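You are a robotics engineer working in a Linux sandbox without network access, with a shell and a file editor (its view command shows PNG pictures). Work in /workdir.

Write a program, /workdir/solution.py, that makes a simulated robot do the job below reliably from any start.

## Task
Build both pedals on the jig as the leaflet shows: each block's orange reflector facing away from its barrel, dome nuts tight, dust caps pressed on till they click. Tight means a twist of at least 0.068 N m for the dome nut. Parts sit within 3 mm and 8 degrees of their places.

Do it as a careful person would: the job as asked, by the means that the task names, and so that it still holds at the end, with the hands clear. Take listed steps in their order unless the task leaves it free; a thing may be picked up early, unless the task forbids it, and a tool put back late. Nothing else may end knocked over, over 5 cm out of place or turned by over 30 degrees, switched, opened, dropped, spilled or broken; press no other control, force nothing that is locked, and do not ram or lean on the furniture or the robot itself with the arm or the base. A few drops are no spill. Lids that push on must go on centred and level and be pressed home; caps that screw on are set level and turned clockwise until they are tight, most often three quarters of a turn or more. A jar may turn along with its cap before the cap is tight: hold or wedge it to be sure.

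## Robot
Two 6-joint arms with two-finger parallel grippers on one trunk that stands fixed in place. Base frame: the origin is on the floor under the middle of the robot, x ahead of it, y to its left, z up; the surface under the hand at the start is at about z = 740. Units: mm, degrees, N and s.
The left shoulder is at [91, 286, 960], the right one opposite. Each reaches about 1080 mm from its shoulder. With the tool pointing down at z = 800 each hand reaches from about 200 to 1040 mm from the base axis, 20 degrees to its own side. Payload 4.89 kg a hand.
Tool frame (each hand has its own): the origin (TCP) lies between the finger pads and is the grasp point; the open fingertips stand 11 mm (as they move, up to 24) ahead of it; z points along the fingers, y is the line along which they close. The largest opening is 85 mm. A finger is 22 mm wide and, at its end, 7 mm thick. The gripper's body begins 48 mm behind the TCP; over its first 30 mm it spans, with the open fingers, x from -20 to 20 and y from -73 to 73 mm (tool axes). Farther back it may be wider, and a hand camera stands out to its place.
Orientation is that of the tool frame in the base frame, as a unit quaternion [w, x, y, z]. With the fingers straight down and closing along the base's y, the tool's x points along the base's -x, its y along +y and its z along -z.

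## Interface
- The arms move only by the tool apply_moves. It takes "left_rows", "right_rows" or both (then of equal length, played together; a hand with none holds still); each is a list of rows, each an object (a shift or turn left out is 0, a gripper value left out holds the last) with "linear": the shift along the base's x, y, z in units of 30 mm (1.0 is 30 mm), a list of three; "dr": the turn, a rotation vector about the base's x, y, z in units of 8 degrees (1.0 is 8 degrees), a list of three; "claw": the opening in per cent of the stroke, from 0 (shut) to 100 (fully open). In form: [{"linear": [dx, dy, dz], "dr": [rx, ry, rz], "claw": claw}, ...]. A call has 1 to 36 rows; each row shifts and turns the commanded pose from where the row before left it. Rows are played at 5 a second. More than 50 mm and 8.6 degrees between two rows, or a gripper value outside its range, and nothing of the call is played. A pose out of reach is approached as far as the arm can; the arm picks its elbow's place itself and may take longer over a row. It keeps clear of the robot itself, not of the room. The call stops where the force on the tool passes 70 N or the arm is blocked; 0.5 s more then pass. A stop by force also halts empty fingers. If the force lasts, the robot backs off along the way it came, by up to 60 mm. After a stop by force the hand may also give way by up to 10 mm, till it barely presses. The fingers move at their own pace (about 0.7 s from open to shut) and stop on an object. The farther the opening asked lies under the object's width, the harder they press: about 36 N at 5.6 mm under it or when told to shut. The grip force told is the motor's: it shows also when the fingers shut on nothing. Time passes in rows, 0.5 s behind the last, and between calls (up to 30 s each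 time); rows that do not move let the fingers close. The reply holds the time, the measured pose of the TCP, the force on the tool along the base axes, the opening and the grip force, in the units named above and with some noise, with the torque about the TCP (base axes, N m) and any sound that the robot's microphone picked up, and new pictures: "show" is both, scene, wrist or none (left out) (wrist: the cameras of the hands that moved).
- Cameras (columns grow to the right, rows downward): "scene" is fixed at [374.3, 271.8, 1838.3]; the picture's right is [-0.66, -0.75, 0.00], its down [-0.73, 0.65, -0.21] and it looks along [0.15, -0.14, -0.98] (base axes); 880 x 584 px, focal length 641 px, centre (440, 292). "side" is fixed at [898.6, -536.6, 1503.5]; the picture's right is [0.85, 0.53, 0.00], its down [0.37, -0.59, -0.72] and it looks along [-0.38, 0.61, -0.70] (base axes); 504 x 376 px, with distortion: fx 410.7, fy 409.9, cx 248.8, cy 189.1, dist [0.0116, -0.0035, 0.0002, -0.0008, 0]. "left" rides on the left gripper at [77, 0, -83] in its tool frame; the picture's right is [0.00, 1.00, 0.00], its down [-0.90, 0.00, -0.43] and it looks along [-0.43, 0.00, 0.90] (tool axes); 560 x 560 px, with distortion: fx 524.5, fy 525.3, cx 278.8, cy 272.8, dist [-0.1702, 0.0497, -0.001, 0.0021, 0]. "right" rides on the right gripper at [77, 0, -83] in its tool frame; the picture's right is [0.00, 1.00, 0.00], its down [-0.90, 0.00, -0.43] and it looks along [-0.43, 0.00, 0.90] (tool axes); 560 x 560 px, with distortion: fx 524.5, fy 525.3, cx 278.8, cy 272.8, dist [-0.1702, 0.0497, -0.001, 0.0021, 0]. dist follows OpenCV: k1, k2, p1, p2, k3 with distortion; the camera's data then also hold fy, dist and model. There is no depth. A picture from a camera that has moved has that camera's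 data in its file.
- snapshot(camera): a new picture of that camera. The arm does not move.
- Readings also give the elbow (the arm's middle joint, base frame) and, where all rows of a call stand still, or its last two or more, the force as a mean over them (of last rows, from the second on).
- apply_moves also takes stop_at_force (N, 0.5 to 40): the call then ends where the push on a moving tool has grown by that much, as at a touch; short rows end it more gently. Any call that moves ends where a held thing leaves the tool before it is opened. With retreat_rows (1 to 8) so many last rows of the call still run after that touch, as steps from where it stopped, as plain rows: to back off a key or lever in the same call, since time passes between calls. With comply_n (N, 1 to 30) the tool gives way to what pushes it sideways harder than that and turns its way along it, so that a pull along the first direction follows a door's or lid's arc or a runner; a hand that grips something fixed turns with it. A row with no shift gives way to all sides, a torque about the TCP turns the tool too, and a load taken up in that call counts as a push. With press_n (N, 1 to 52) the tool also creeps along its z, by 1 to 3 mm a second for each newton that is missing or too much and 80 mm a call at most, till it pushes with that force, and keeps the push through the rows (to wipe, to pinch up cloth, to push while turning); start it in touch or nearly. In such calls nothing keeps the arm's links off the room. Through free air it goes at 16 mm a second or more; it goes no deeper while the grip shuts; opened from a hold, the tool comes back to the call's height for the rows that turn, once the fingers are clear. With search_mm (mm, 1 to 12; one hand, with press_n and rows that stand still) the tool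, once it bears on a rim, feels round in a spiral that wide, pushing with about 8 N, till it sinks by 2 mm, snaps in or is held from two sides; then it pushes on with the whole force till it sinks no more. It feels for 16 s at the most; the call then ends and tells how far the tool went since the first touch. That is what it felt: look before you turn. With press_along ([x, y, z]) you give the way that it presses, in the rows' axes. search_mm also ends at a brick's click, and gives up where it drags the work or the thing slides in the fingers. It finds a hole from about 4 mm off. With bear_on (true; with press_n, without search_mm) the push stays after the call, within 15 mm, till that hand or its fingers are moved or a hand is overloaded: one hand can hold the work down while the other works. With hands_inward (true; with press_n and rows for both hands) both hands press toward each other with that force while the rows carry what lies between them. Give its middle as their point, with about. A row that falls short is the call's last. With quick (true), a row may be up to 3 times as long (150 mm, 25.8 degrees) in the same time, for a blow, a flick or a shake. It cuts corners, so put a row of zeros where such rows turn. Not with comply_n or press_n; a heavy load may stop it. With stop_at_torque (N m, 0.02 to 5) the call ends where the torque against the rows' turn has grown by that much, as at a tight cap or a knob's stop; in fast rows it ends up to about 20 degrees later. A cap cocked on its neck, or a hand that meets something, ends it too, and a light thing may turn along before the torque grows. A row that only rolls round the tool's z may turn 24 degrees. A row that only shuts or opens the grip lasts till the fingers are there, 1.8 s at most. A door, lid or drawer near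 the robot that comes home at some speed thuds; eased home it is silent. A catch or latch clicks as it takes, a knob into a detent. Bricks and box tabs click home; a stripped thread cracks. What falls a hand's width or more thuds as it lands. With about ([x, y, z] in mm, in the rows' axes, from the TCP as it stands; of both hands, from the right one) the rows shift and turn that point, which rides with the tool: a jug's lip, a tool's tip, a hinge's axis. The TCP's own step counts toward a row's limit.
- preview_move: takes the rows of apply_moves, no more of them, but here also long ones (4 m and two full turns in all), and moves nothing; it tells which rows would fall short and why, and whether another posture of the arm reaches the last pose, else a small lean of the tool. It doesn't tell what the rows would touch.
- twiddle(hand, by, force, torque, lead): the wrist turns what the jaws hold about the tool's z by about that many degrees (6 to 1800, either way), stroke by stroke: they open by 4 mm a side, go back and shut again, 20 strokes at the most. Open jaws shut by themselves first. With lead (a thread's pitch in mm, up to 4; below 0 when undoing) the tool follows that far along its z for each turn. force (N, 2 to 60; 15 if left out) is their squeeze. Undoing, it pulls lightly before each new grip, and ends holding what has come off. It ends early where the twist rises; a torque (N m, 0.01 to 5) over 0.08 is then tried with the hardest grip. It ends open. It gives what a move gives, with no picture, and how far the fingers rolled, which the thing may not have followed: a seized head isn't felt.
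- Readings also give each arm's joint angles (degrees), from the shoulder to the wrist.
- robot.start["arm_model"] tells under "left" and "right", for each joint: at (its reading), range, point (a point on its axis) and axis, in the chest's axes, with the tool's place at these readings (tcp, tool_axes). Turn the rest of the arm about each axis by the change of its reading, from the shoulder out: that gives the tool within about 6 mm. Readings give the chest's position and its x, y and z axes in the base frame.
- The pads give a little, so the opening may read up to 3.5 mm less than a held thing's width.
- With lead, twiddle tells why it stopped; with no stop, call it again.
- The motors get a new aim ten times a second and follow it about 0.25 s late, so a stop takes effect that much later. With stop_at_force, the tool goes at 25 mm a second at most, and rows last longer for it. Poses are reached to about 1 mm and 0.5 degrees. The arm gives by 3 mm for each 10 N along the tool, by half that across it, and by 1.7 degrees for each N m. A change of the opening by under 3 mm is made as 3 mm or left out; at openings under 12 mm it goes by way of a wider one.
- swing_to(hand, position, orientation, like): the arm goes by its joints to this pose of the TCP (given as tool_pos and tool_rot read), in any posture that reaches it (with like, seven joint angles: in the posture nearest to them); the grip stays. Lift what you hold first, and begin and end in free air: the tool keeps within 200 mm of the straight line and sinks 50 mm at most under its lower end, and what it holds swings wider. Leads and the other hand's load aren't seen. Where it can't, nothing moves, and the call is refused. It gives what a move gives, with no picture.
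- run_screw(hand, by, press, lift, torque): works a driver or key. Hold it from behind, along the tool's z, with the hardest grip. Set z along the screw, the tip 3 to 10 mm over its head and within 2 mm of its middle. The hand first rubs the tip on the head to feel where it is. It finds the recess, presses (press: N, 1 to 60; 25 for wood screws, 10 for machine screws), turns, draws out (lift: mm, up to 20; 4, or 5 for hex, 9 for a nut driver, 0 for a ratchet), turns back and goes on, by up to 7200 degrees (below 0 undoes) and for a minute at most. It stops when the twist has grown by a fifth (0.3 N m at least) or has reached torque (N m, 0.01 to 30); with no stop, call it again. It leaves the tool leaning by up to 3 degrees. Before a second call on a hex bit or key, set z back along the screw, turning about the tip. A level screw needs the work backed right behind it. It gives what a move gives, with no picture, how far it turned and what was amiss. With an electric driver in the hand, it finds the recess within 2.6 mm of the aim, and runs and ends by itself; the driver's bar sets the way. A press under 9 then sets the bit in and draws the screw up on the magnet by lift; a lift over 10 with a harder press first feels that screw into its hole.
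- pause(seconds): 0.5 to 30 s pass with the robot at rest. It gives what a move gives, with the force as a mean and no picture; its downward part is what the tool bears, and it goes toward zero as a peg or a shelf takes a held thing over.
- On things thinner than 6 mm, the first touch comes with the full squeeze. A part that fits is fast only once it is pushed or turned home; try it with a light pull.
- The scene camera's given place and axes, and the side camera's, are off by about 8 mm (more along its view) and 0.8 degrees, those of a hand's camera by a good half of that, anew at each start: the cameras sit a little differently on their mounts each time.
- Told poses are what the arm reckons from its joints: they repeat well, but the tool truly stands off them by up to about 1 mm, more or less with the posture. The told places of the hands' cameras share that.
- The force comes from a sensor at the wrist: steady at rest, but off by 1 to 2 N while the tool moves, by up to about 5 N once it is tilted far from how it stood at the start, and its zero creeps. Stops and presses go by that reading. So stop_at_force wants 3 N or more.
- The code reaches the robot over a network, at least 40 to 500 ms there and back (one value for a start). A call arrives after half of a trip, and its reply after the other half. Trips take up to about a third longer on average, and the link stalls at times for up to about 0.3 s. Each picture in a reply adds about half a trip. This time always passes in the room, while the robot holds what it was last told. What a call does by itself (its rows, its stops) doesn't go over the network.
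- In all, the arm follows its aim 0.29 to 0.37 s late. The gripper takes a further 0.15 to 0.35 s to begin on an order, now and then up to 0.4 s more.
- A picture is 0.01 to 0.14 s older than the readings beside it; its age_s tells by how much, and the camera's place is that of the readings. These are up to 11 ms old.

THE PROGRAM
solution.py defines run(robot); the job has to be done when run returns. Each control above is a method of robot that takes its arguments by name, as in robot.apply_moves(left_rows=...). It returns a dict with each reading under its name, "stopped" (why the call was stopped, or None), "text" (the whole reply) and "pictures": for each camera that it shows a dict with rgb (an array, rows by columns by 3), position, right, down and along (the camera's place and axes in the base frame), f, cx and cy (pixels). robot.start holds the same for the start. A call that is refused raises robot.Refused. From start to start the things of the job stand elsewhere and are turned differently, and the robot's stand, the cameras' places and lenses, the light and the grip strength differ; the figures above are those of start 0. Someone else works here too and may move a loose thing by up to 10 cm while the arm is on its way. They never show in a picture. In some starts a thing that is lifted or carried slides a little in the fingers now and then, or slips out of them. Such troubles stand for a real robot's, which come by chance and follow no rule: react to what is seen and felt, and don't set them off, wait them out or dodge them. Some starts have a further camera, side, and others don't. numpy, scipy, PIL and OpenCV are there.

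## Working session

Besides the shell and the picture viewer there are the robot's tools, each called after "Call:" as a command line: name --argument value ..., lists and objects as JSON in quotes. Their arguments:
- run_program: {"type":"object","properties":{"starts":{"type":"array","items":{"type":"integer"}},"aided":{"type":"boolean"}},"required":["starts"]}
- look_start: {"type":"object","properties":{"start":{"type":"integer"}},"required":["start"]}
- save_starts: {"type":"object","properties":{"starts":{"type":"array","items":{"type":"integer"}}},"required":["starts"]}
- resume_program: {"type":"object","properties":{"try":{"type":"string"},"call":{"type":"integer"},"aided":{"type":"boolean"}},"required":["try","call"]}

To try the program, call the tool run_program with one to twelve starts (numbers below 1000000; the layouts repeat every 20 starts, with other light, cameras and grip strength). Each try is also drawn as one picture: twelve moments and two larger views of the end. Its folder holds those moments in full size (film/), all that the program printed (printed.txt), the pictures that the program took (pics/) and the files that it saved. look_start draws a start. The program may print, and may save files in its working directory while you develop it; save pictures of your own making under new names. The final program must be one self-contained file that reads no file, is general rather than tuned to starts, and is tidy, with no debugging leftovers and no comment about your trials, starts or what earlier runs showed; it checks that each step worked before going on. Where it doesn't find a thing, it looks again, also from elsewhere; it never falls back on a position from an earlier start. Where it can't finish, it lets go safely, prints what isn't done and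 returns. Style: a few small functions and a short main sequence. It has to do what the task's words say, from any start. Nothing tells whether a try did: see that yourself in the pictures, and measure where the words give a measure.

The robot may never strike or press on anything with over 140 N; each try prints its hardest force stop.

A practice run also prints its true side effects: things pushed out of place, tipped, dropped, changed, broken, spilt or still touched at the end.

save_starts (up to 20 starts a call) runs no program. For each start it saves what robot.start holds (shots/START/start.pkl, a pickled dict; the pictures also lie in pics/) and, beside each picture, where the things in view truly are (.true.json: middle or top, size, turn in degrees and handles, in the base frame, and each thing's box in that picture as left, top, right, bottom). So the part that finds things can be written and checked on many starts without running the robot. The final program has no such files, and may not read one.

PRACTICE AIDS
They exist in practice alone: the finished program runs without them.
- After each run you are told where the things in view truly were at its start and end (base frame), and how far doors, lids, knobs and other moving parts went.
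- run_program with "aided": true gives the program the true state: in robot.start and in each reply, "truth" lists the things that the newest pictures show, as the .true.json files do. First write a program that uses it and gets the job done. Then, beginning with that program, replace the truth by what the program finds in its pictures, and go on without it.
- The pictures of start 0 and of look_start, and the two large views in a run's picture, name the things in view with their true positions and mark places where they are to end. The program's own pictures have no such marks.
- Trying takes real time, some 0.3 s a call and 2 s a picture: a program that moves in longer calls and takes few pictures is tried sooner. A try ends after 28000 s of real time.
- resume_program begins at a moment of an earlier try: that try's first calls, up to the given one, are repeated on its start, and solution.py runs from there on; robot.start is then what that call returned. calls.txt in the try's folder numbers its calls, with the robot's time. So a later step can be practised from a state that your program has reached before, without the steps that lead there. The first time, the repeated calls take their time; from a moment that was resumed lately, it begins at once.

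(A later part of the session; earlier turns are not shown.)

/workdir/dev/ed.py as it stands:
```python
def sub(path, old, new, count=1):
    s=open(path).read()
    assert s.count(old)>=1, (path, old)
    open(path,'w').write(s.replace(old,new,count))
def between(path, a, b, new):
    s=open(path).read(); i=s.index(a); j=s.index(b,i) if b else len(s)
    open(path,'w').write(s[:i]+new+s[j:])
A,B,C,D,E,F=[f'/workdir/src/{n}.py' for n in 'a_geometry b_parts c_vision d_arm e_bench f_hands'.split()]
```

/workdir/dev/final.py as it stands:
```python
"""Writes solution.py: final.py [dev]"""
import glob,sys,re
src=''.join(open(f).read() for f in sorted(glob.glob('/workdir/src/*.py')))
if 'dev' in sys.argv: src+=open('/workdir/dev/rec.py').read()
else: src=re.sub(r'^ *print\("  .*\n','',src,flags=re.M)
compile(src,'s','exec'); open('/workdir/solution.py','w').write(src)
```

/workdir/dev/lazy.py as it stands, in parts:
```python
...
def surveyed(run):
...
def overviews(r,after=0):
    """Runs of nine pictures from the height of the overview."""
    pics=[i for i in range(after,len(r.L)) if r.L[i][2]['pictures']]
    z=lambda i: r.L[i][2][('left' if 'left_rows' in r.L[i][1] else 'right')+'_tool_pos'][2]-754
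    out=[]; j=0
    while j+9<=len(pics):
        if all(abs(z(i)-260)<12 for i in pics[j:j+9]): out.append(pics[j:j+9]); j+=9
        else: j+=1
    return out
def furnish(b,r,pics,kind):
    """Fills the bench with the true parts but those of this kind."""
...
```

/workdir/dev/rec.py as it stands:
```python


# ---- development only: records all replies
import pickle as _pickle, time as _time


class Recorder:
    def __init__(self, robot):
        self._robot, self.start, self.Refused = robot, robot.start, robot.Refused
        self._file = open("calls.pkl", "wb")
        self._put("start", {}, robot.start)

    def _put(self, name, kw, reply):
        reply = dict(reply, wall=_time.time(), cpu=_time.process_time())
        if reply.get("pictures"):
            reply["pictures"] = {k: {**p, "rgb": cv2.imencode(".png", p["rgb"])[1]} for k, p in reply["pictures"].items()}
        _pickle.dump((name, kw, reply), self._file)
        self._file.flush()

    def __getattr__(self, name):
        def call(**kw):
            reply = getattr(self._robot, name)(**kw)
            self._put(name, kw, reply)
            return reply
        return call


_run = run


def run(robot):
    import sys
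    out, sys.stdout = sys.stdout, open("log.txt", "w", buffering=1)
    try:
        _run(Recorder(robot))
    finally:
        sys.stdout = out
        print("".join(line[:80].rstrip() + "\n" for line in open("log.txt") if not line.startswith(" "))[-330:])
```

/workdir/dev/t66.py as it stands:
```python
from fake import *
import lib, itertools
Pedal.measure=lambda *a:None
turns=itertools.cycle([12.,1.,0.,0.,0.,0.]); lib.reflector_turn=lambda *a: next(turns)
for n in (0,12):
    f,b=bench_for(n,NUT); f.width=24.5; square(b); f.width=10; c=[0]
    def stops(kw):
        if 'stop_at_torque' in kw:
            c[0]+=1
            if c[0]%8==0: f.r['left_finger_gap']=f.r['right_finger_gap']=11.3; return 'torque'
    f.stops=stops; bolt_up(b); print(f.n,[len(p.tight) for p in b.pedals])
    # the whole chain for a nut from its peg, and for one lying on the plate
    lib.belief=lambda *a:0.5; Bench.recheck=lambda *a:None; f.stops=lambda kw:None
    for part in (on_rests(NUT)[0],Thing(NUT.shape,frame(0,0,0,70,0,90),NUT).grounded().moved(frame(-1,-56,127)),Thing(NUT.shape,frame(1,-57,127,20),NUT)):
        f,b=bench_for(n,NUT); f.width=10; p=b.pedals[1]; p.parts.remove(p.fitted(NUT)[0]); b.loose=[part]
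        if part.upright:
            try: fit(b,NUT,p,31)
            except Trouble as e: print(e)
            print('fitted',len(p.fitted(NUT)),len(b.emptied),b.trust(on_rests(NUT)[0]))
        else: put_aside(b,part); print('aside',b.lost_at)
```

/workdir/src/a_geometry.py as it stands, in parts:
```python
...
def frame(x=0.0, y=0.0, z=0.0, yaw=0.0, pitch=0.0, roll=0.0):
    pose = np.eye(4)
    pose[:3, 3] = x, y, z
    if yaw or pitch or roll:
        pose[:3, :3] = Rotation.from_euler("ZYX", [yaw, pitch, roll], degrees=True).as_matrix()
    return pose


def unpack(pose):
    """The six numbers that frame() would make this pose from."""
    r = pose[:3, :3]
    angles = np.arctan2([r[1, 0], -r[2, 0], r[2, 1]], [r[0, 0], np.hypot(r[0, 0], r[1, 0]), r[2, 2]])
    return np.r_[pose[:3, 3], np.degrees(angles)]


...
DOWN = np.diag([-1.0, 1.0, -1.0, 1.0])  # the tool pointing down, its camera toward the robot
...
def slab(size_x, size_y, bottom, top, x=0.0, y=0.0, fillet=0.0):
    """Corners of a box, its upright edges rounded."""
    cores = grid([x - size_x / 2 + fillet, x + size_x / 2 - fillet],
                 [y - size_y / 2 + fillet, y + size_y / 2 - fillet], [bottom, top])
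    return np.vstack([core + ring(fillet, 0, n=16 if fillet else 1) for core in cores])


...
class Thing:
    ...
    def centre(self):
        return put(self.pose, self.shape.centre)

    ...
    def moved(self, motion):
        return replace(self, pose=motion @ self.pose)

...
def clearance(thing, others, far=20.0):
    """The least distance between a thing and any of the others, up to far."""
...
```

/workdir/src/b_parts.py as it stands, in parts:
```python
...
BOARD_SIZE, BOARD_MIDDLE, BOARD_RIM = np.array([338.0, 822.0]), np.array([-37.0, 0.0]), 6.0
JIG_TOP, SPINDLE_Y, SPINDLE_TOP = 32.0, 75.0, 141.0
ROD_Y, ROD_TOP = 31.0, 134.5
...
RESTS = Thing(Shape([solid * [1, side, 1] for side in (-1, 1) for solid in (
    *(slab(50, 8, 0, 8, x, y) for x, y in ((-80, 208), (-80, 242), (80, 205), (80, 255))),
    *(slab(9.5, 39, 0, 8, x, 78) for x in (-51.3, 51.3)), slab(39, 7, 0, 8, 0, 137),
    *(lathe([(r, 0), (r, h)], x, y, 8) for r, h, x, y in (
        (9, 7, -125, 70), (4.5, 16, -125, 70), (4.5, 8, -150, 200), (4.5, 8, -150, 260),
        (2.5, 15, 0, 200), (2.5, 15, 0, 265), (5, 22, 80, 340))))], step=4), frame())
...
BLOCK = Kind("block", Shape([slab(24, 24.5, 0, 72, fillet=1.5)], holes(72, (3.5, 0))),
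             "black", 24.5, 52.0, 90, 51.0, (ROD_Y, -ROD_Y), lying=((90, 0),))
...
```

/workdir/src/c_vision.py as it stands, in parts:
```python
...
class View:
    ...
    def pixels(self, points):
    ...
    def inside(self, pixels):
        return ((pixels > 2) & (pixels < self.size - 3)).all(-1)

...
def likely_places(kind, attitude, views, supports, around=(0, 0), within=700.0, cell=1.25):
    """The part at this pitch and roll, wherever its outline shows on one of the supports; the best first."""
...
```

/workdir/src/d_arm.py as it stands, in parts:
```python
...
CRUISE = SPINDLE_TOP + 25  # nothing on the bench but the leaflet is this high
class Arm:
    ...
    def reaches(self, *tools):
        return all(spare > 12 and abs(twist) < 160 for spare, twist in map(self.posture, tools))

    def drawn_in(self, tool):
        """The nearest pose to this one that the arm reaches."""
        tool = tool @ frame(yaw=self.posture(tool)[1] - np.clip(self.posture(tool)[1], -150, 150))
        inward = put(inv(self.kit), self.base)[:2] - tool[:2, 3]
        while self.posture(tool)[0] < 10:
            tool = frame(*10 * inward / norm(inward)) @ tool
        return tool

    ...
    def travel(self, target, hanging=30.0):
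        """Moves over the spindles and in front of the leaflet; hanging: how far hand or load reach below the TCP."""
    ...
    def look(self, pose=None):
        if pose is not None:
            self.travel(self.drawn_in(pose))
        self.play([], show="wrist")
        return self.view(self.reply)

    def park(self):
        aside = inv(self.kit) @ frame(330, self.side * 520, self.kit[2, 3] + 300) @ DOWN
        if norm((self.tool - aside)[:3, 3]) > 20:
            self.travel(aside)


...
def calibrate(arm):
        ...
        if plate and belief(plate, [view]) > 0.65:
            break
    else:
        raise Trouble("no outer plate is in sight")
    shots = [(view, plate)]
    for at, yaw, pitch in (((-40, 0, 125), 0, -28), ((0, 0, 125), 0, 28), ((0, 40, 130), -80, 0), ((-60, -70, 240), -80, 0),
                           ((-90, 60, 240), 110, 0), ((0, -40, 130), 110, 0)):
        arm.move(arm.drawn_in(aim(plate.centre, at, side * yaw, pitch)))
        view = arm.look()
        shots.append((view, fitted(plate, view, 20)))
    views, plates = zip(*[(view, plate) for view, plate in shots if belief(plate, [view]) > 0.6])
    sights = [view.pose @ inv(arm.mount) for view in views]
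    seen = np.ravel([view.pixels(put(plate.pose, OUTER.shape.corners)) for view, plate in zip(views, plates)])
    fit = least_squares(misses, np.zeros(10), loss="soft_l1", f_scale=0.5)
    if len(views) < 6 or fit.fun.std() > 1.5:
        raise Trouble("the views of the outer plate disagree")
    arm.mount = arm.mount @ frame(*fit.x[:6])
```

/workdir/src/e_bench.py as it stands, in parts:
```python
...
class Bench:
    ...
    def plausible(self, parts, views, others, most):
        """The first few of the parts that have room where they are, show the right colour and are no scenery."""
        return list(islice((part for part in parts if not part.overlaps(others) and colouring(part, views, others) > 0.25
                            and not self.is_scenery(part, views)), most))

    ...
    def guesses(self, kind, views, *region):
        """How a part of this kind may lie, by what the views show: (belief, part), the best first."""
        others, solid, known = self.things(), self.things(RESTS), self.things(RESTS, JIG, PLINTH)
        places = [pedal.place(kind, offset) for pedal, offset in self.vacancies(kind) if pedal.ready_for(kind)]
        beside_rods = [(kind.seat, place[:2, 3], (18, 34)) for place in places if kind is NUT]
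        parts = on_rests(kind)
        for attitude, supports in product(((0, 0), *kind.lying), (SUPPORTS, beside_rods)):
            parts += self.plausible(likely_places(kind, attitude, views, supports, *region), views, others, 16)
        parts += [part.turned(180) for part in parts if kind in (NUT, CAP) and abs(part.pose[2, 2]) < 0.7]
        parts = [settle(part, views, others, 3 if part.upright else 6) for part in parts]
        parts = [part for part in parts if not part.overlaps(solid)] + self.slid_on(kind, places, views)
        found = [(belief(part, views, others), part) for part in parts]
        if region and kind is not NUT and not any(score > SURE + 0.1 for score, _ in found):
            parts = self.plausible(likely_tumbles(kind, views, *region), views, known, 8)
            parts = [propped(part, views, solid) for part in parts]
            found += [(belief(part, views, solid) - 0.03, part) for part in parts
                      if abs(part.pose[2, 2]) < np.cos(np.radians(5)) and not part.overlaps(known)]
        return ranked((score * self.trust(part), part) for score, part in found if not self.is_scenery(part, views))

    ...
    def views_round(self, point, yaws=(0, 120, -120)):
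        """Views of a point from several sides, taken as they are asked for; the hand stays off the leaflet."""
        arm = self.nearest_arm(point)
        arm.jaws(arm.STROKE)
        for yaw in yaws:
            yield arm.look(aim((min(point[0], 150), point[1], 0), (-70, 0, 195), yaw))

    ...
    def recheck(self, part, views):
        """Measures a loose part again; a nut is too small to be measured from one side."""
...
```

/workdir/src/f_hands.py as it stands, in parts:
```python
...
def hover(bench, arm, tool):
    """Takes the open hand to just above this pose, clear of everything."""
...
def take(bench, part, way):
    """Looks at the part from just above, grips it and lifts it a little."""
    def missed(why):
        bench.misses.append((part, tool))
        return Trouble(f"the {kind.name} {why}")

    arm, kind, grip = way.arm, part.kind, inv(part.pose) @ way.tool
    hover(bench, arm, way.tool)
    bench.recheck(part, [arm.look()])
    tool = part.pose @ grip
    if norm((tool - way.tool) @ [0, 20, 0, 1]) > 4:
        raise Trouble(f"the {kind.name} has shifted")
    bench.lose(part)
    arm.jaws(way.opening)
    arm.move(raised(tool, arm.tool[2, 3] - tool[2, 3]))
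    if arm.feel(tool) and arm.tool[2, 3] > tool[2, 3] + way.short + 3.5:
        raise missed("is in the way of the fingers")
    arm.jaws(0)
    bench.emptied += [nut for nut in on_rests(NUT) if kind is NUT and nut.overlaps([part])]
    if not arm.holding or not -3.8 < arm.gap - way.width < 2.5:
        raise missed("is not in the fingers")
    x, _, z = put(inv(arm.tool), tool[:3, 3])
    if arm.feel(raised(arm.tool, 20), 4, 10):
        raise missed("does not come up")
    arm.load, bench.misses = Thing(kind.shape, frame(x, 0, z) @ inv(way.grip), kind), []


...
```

```bash
cd /workdir/dev; python - <<'E'
from ed import *
sub(D,"return all(spare > 12 and abs(twist) < 160","return all(12 < spare < 590 and abs(twist) < 160")
sub(D,'''        aside = inv(self.kit) @ frame(330, self.side * 520, self.kit[2, 3] + 300) @ DOWN
        if norm((self.tool - aside)[:3, 3]) > 20:
''','''        """Takes the hand aside, upright: a leaning wrist would meet the trunk on the way."""
        x, y, z, yaw = unpack(self.tool @ DOWN)[:4]
        if self.tool[2, 2] > -0.98:
            self.travel(self.drawn_in(frame(min(x, 125), y, max(z, CRUISE + 30), yaw) @ DOWN))
        aside = inv(self.kit) @ frame(330, self.side * 520, self.kit[2, 3] + 300) @ DOWN
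        if norm((self.tool - aside)[:3, 3]) > 20:
''')
sub(F,'''    bench.recheck(part, [arm.look()])
    tool = part.pose @ grip
''','''    view = arm.look()
    if not view.inside(view.pixels(part.centre)):  # a hand that leans far looks past the part
        view, = bench.views_round(part.centre, [0])
        hover(bench, arm, way.tool)
    bench.recheck(part, [view])
    tool = part.pose @ grip
''')
sub(E,'''            parts += self.plausible(likely_places(kind, attitude, views, supports, *region), views, others, 16)
''','''            likely = likely_places(kind, attitude, views, supports, *region)
            perched = (part.moved(frame(z=REST_TOP)) for part in likely if clearance(part, [RESTS], 0) < 0)
            parts += self.plausible(likely, views, others, 16) + self.plausible(perched, views, others, 4)
''')
sub(B,"JIG_TOP, SPINDLE_Y, SPINDLE_TOP = 32.0, 75.0, 141.0","REST_TOP, JIG_TOP, SPINDLE_Y, SPINDLE_TOP = 8.0, 32.0, 75.0, 141.0")
sub(B,"*(slab(50, 8, 0, 8, x, y)","*(slab(50, 8, 0, REST_TOP, x, y)")
sub(B,"*(slab(9.5, 39, 0, 8, x, 78) for x in (-51.3, 51.3)), slab(39, 7, 0, 8, 0, 137),","*(slab(9.5, 39, 0, REST_TOP, x, 78) for x in (-51.3, 51.3)), slab(39, 7, 0, REST_TOP, 0, 137),")
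E
cat > t76.py <<'E'
from lazy import *
run='019_start155'; b,r=surveyed(run); L=r.L
after=next(i for i in range(len(L)) if L[i][2]['clock']>653)
pics=[i for i in range(after,len(L)) if L[i][2]['pictures']]
def report(name,G): print(name,[(round(s,2),*p.centre.round().astype(int).tolist(),'up' if p.upright else 'lie') for s,p in G[:5]],flush=True)
T=furnish(b,r,pics[:20],BLOCK); print([(t.centre.round(),unpack(t.pose).round()) for t in T])
print(line_(L,after) if 0 else '', [(i,np.round(view(b,r,i).eye).tolist()) for i in pics[:6]])
t0=time.time(); report('near',b.guesses(BLOCK,[view(b,r,i) for i in pics[:3]],np.array([60,100]),162)); print(round(time.time()-t0),'s')
for ov in overviews(r,after)[:2]: report('over',b.guesses(BLOCK,[view(b,r,i) for i in ov]))
E
python t76.py
```

```text
[(array([ 81., 205.,  44.]), array([ 81., 205.,   8.,  61.,  -0.,   0.]))]
 [(262, [-74.0, 173.0, 278.0]), (264, [143.0, 43.0, 278.0]), (266, [147.0, 294.0, 278.0]), (268, [-124.0, 7.0, 278.0]), (270, [90.0, -123.0, 278.0]), (272, [94.0, 129.0, 278.0])]
near [(np.float64(0.81), 81, 205, 44, 'up'), (np.float64(0.45), 21, 1, 44, 'lie'), (np.float64(0.35), 81, 205, 36, 'up'), (np.float64(0.3), 20, 30, 44, 'lie'), (np.float64(0.27), 99, 215, 20, 'lie')]
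5 s
over [(np.float64(0.8), 81, 205, 44, 'up'), (np.float64(0.5), 81, 205, 36, 'up'), (np.float64(0.34), -33, 62, 44, 'lie'), (np.float64(0.33), -32, 73, 44, 'lie'), (np.float64(0.29), 70, 641, -2, 'lie')]
over [(np.float64(0.26), -27, -51, 68, 'up'), (np.float64(0.24), -29, 59, 44, 'lie'), (np.float64(0.2), -20, -23, 68, 'up'), (np.float64(0.18), -209, -372, 12, 'lie'), (np.float64(0.17), 84, -58, 36, 'up')]
```

```bash
cd /workdir/dev; grep -B22 -A12 "does not go on" ../runs/019_start152/log.txt | cut -c1-110; (timeout 500 python t66.py 2>&1 | tail -8) 
```

```text
  seated bearing left 184.2 0.82 [-0.6 75.1  0. ]
    recheck bearing 0.9 [-0.2 -0.1 -0.1]
    on bearing (0, 0) -3.0 [-0.2 -1. ]
  seated bearing right 226.1 0.83 [ -0.2 -75.    0. ]
    recheck inner plate 0.84 [-0.6 -0.5 -0.1]
    on inner plate (0, 0) -0.1 [0.3 0.3]
  seated inner plate left 266.8 0.77 [-0.7 74.9 -0.2]
    recheck inner plate 0.79 [-0.5  0.3 -0. ]
    on inner plate (0, 0) 11.3 [0.1 0.2]
    on inner plate (1.3, 0) 11.5 [-0.8 -0.2]
    on inner plate (-1.3, 0) 11.5 [ 1.1 -0.1]
    on inner plate (0, 1.3) 11.4 [-0.2  0.8]
    on inner plate (0, -1.3) 11.4 [-0.2 -0.7]
    on inner plate (2.8, 0) 11.2 [-2.5 -0.7]
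    on inner plate (-2.8, 0) 104.6 [2.4 0.5]
    on inner plate (0, 0) 11.3 [0.2 0.3]
    on inner plate (1.3, 0) 11.2 [-0.8  0.2]
    on inner plate (-1.3, 0) 11.1 [1.1 0.4]
    on inner plate (0, 1.3) 11.2 [0.  1.2]
    on inner plate (0, -1.3) 11.1 [-0.1 -0.6]
    on inner plate (2.8, 0) 11.1 [-2.4 -0.2]
    on inner plate (-2.8, 0) 104.5 [2.7 0. ]
Trying again: the inner plate does not go on.
  clock 446.6
    seen inner plate [-145.    1.] 0.84 [-145.    1.   44.] 0
    recheck inner plate 0.84 [-0.3 -0.2 -0.1]
    on inner plate (0, 0) 0.0 [ 0.6 -0.3]
  seated inner plate left 528.5 0.79 [ -1.  -74.9   0.2]
    recheck barrel 0.83 [-0.9 -0.8  0.1]
    on barrel (0, 0) 0.3 [-0.   0.1]
  seated barrel left 564.5 0.72 [-0.8 75.1 -0.2]
    recheck barrel 0.64 [-0.1  0.7  0.2]
    on barrel (0, 0) 0.5 [ 0.4 -0.3]
  seated barrel right 607.9 0.63 [ -0.1 -74.8  -0.2]
    recheck block 0.7 [-0.6 -0.2  0. ]
306 [2, 2]
    on dome nut (0, 0) -3.0 [0. 0.]
  seated dome nut left 0.0 0.5 [  0. -75.   0.]
fitted 2 1 0.55
aside [-145.    0.    0.]
    on dome nut (0, 0) -3.0 [-0.  0.]
  seated dome nut left 0.0 0.5 [  0. -75.   0.]
fitted 2 0 1.0
```

```bash
cd /workdir/dev; (timeout 280 python t8.py 2>&1 | tail -12); sed -n 1,25p t50.py
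```

```text
from lazy import *
import resource
class Pics(Lazy):
    """Plays the recorded pictures in order; other moves are taken as done."""
    def apply_moves(s,**kw):
        a='left' if 'left_rows' in kw else 'right'
        if 'show' in kw:
            s.i=next(i for i in range(s.i+1,len(s.L)) if s.L[i][2]['pictures']); s.r=decoded(full(s.run,s.L,s.i)[2]); return s.r
        r=s.r=dict(s.r); p=np.array(r[a+'_tool_pos']); R=Rotation.from_quat(np.roll(r[a+'_tool_rot'],-1))
        for row in kw[a+'_rows']: p=p+np.array(row.get('linear',[0,0,0]))*30; R=Rotation.from_rotvec(np.array(row.get('dr',[0,0,0]))*8,degrees=True)*R
        r[a+'_tool_pos']=list(p); r[a+'_tool_rot']=list(np.roll(R.as_quat(),1)); return r
for s in sys.argv[1:]:
    r=Pics(f'018_start{s}'); r.r=r.start; b=Bench(r); t0=time.time()
    with contextlib.redirect_stdout(io.StringIO()): persist(b,1,Bench.locate); persist(b,1,Bench.survey)
    T=true_things(int(s)); print(s,len(b.loose),len(b.first_views),max(min(norm(t.centre-p.centre) for p in b.loose) for t in T),f'{time.time()-t0:.0f}s',resource.getrusage(0).ru_maxrss//1024)
```

```bash
cd /workdir/dev; head -20 t8.py; sed 's/018_start/019_start/' t50.py > t50b.py; (timeout 550 python t50b.py 141 143 146 149 151 > o1.txt 2>&1 &  timeout 550 python t50b.py 152 155 157 159 144 > o2.txt 2>&1; wait); cat o1.txt o2.txt
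```

```text
from lib import *
class FakeArm:
    pass
def relay(b,part,way):
    arm=way.arm; arm.reply={**arm.reply,arm.name+'_finger_gap':way.width}; arm.load=Thing(part.shape,inv(way.grip),part.kind); got={}
    arm.travel=lambda t,h=0:got.update(tool=raised(t,-110)); arm.move=arm.feel=lambda *a,**k:None; arm.release=lambda:None
    b.loose.remove(part); lay_down(b,arm); new=arm.load.moved(got['tool']); arm.load=None
    note='->(%d %d tilt %d drop %.0f%s)'%(*new.centre[:2],np.degrees(np.arccos(new.pose[2,2].clip(-1,1))),new.bottom,'' if effort(arm,got['tool'],part.kind)<99 else ' UNREACH')
    if new.pose[2,2]>0.9: new.pose=frame(*new.centre[:2],0,unpack(new.pose)[3])
    else: new=new.moved(frame(z=-new.bottom))
    b.loose.append(new); return new,note
def sequence(b,part,place,verbose=True):
    kind=part.kind; o=''
    turns=[0] if kind is BLOCK else range(0,360,180 if kind.period==180 else 30); goals=[raised(place@frame(yaw=t),kind.early) for t in turns]
    for _ in range(5):
        way=part.upright and plan(b,part,goals); direct=bool(way)
        way=way or plan(b,part)
        if not way: o+=' NONE!!!'; break
        oth=b.things(part); lean=np.degrees(np.arccos(np.clip(-way.grip[2,2],-1,1))); side=inv(way.grip)@[0,0,kind.grip+4,1]
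        o+=' %s%s%s%s%s'%(way.arm.name[0],'/l%d'%round(lean) if lean>1 else '','/s%d'%side[0] if abs(side[0])>1 else '','/E' if way.width!=kind.width else '/n' if way.opening-kind.width<10 else '','/sh%d'%way.short if way.short>0 else '')
141 18 12 1.1019824802745848 59s 355
143 18 12 0.9405300046612903 59s 382
146 18 12 1.0549990229707373 47s 382
149 18 12 1.023536565109092 52s 383
151 18 12 1.1513697435599792 54s 393
152 18 12 1.1300985454000227 48s 357
155 18 12 1.1736688435207225 47s 387
157 18 12 1.0314482793491397 41s 391
159 18 12 1.3267557130684018 61s 392
144 18 12 1.0259285659474118 44s 392
```

```bash
cd /workdir/dev; sed -n 20,50p t8.py; (timeout 500 python t8.py 0 1 3 4 6 9 > o1.txt 2>&1 & timeout 500 python t8.py 11 12 16 17 19 > o2.txt 2>&1; wait); cat o1.txt o2.txt | cut -c1-330
```

```text
        o+=' %s%s%s%s%s'%(way.arm.name[0],'/l%d'%round(lean) if lean>1 else '','/s%d'%side[0] if abs(side[0])>1 else '','/E' if way.width!=kind.width else '/n' if way.opening-kind.width<10 else '','/sh%d'%way.short if way.short>0 else '')
        c=clearance(hand_at(raised(way.tool,way.short),way.opening),oth)
        if c<3: o+='/c%.1f'%c
        if direct: break
        part,note=relay(b,part,way); o+=note
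    b.loose.remove(part); return kind.name[:3]+o
if __name__=='__main__':
  for s in map(int,sys.argv[1:]):
    st=Stub.__new__(Stub); st.start=pickle.load(open(f'../shots/{s}/start.pkl','rb'))
    t0=time.time(); b=Bench(st)
    for a in b.arms: a.kit=kit(s)
    b.loose=true_things(s); o=[]
    for kind in STEPS:
        b.loose+=[p for p in on_rests(kind) if not p.overlaps(b.loose)]
    for kind in STEPS:
        for pedal,offset in product(b.pedals,kind.offsets):
            place=pedal.place(kind,offset); parts=sorted([p for p in b.loose if p.kind is kind],key=lambda part: norm(part.centre-place[:3,3]))
            if parts:
                r=sequence(b,parts[0],place)
                if len(r)>5: o.append(r)
            pedal.parts.append(Thing(kind.shape,raised(place,kind.early*(kind is NUT)),kind))
        if kind in (NUT,CAP):
            for p in b.pedals:
                for k in p.fitted(BLOCK):
                    w=plan(b,k,[k.pose])
                    if not w or abs(w.tool[2,2])<.99 or w.opening<38 or norm((w.tool-k.pose)[:2,3])>1: o.append('sq '+(str((w.arm.name[0],w.opening,unpack(inv(k.pose)@w.tool@DOWN)[[0,1,4]].round().tolist())) if w else 'NONE'))
    print(s,' | '.join(o),round(time.time()-t0),flush=True)
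0 out l/c1.6 | out r/c1.6 3
1 blo r/l23 | blo l/l45/n->(-145 0 tilt 0 drop 0) r | out l/c1.6 | out r/c1.6 3
3 blo l/l23 | blo l/l45->(-145 0 tilt 0 drop 0) r | out l/c1.6 | out r/c1.6 3
4 out l/c1.6 | out r/c1.6 2
6 blo l/l45->(-145 0 tilt 0 drop 0) r | out l/c1.6 | out r/c1.6 2
9 out l/c1.6 | out r/c1.6 | dus l/s7 3
11 blo l/l45->(-145 0 tilt 0 drop 0) r | out l/c1.6 | out r/c1.6 4
12 bea r/l22 | inn r/l23 | bar r/l23 | blo r/l23 | out l/c1.6 | out r/l23/c2.3 | sq ('r', 38.5, [8.0, -0.0, -22.0]) | sq ('r', 38.5, [8.0, -0.0, -22.0]) 5
16 bea r/l22 | inn r/l23 | bar r/l23 | blo l/l23 | out l/c1.6 | out r/l23/c2.3 | sq ('r', 38.5, [8.0, -0.0, -22.0]) | sq ('r', 38.5, [8.0, -0.0, -22.0]) 3
17 out l/c1.6 | out r/c1.6 | dus l/l23 3
19 bea r/l22 | inn r/l23 | bar r/l23 | blo r/l23 | out l/c1.6 | out r/l23/c2.3 | sq ('r', 38.5, [8.0, -0.0, -22.0]) | sq ('r', 38.5, [8.0, -0.0, -22.0]) 3
```

```bash
cd /workdir/dev; python final.py; cd ..; wc -l solution.py; grep -n "print(" solution.py; grep -nE "open\(|pickle|truth|development|start [0-9]" solution.py; python -m pyflakes solution.py 2>&1 | head; awk 'length>135' solution.py | wc -l; python -c "import solution"
```

```text
1532 solution.py
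1513:            print(f"Trying again: {trouble}.")
1530:        print(f"Not done: {trouble}. Not fitted: {', '.join(unfitted) or 'nothing'}.")
python3.13: No module named pyflakes
0
```

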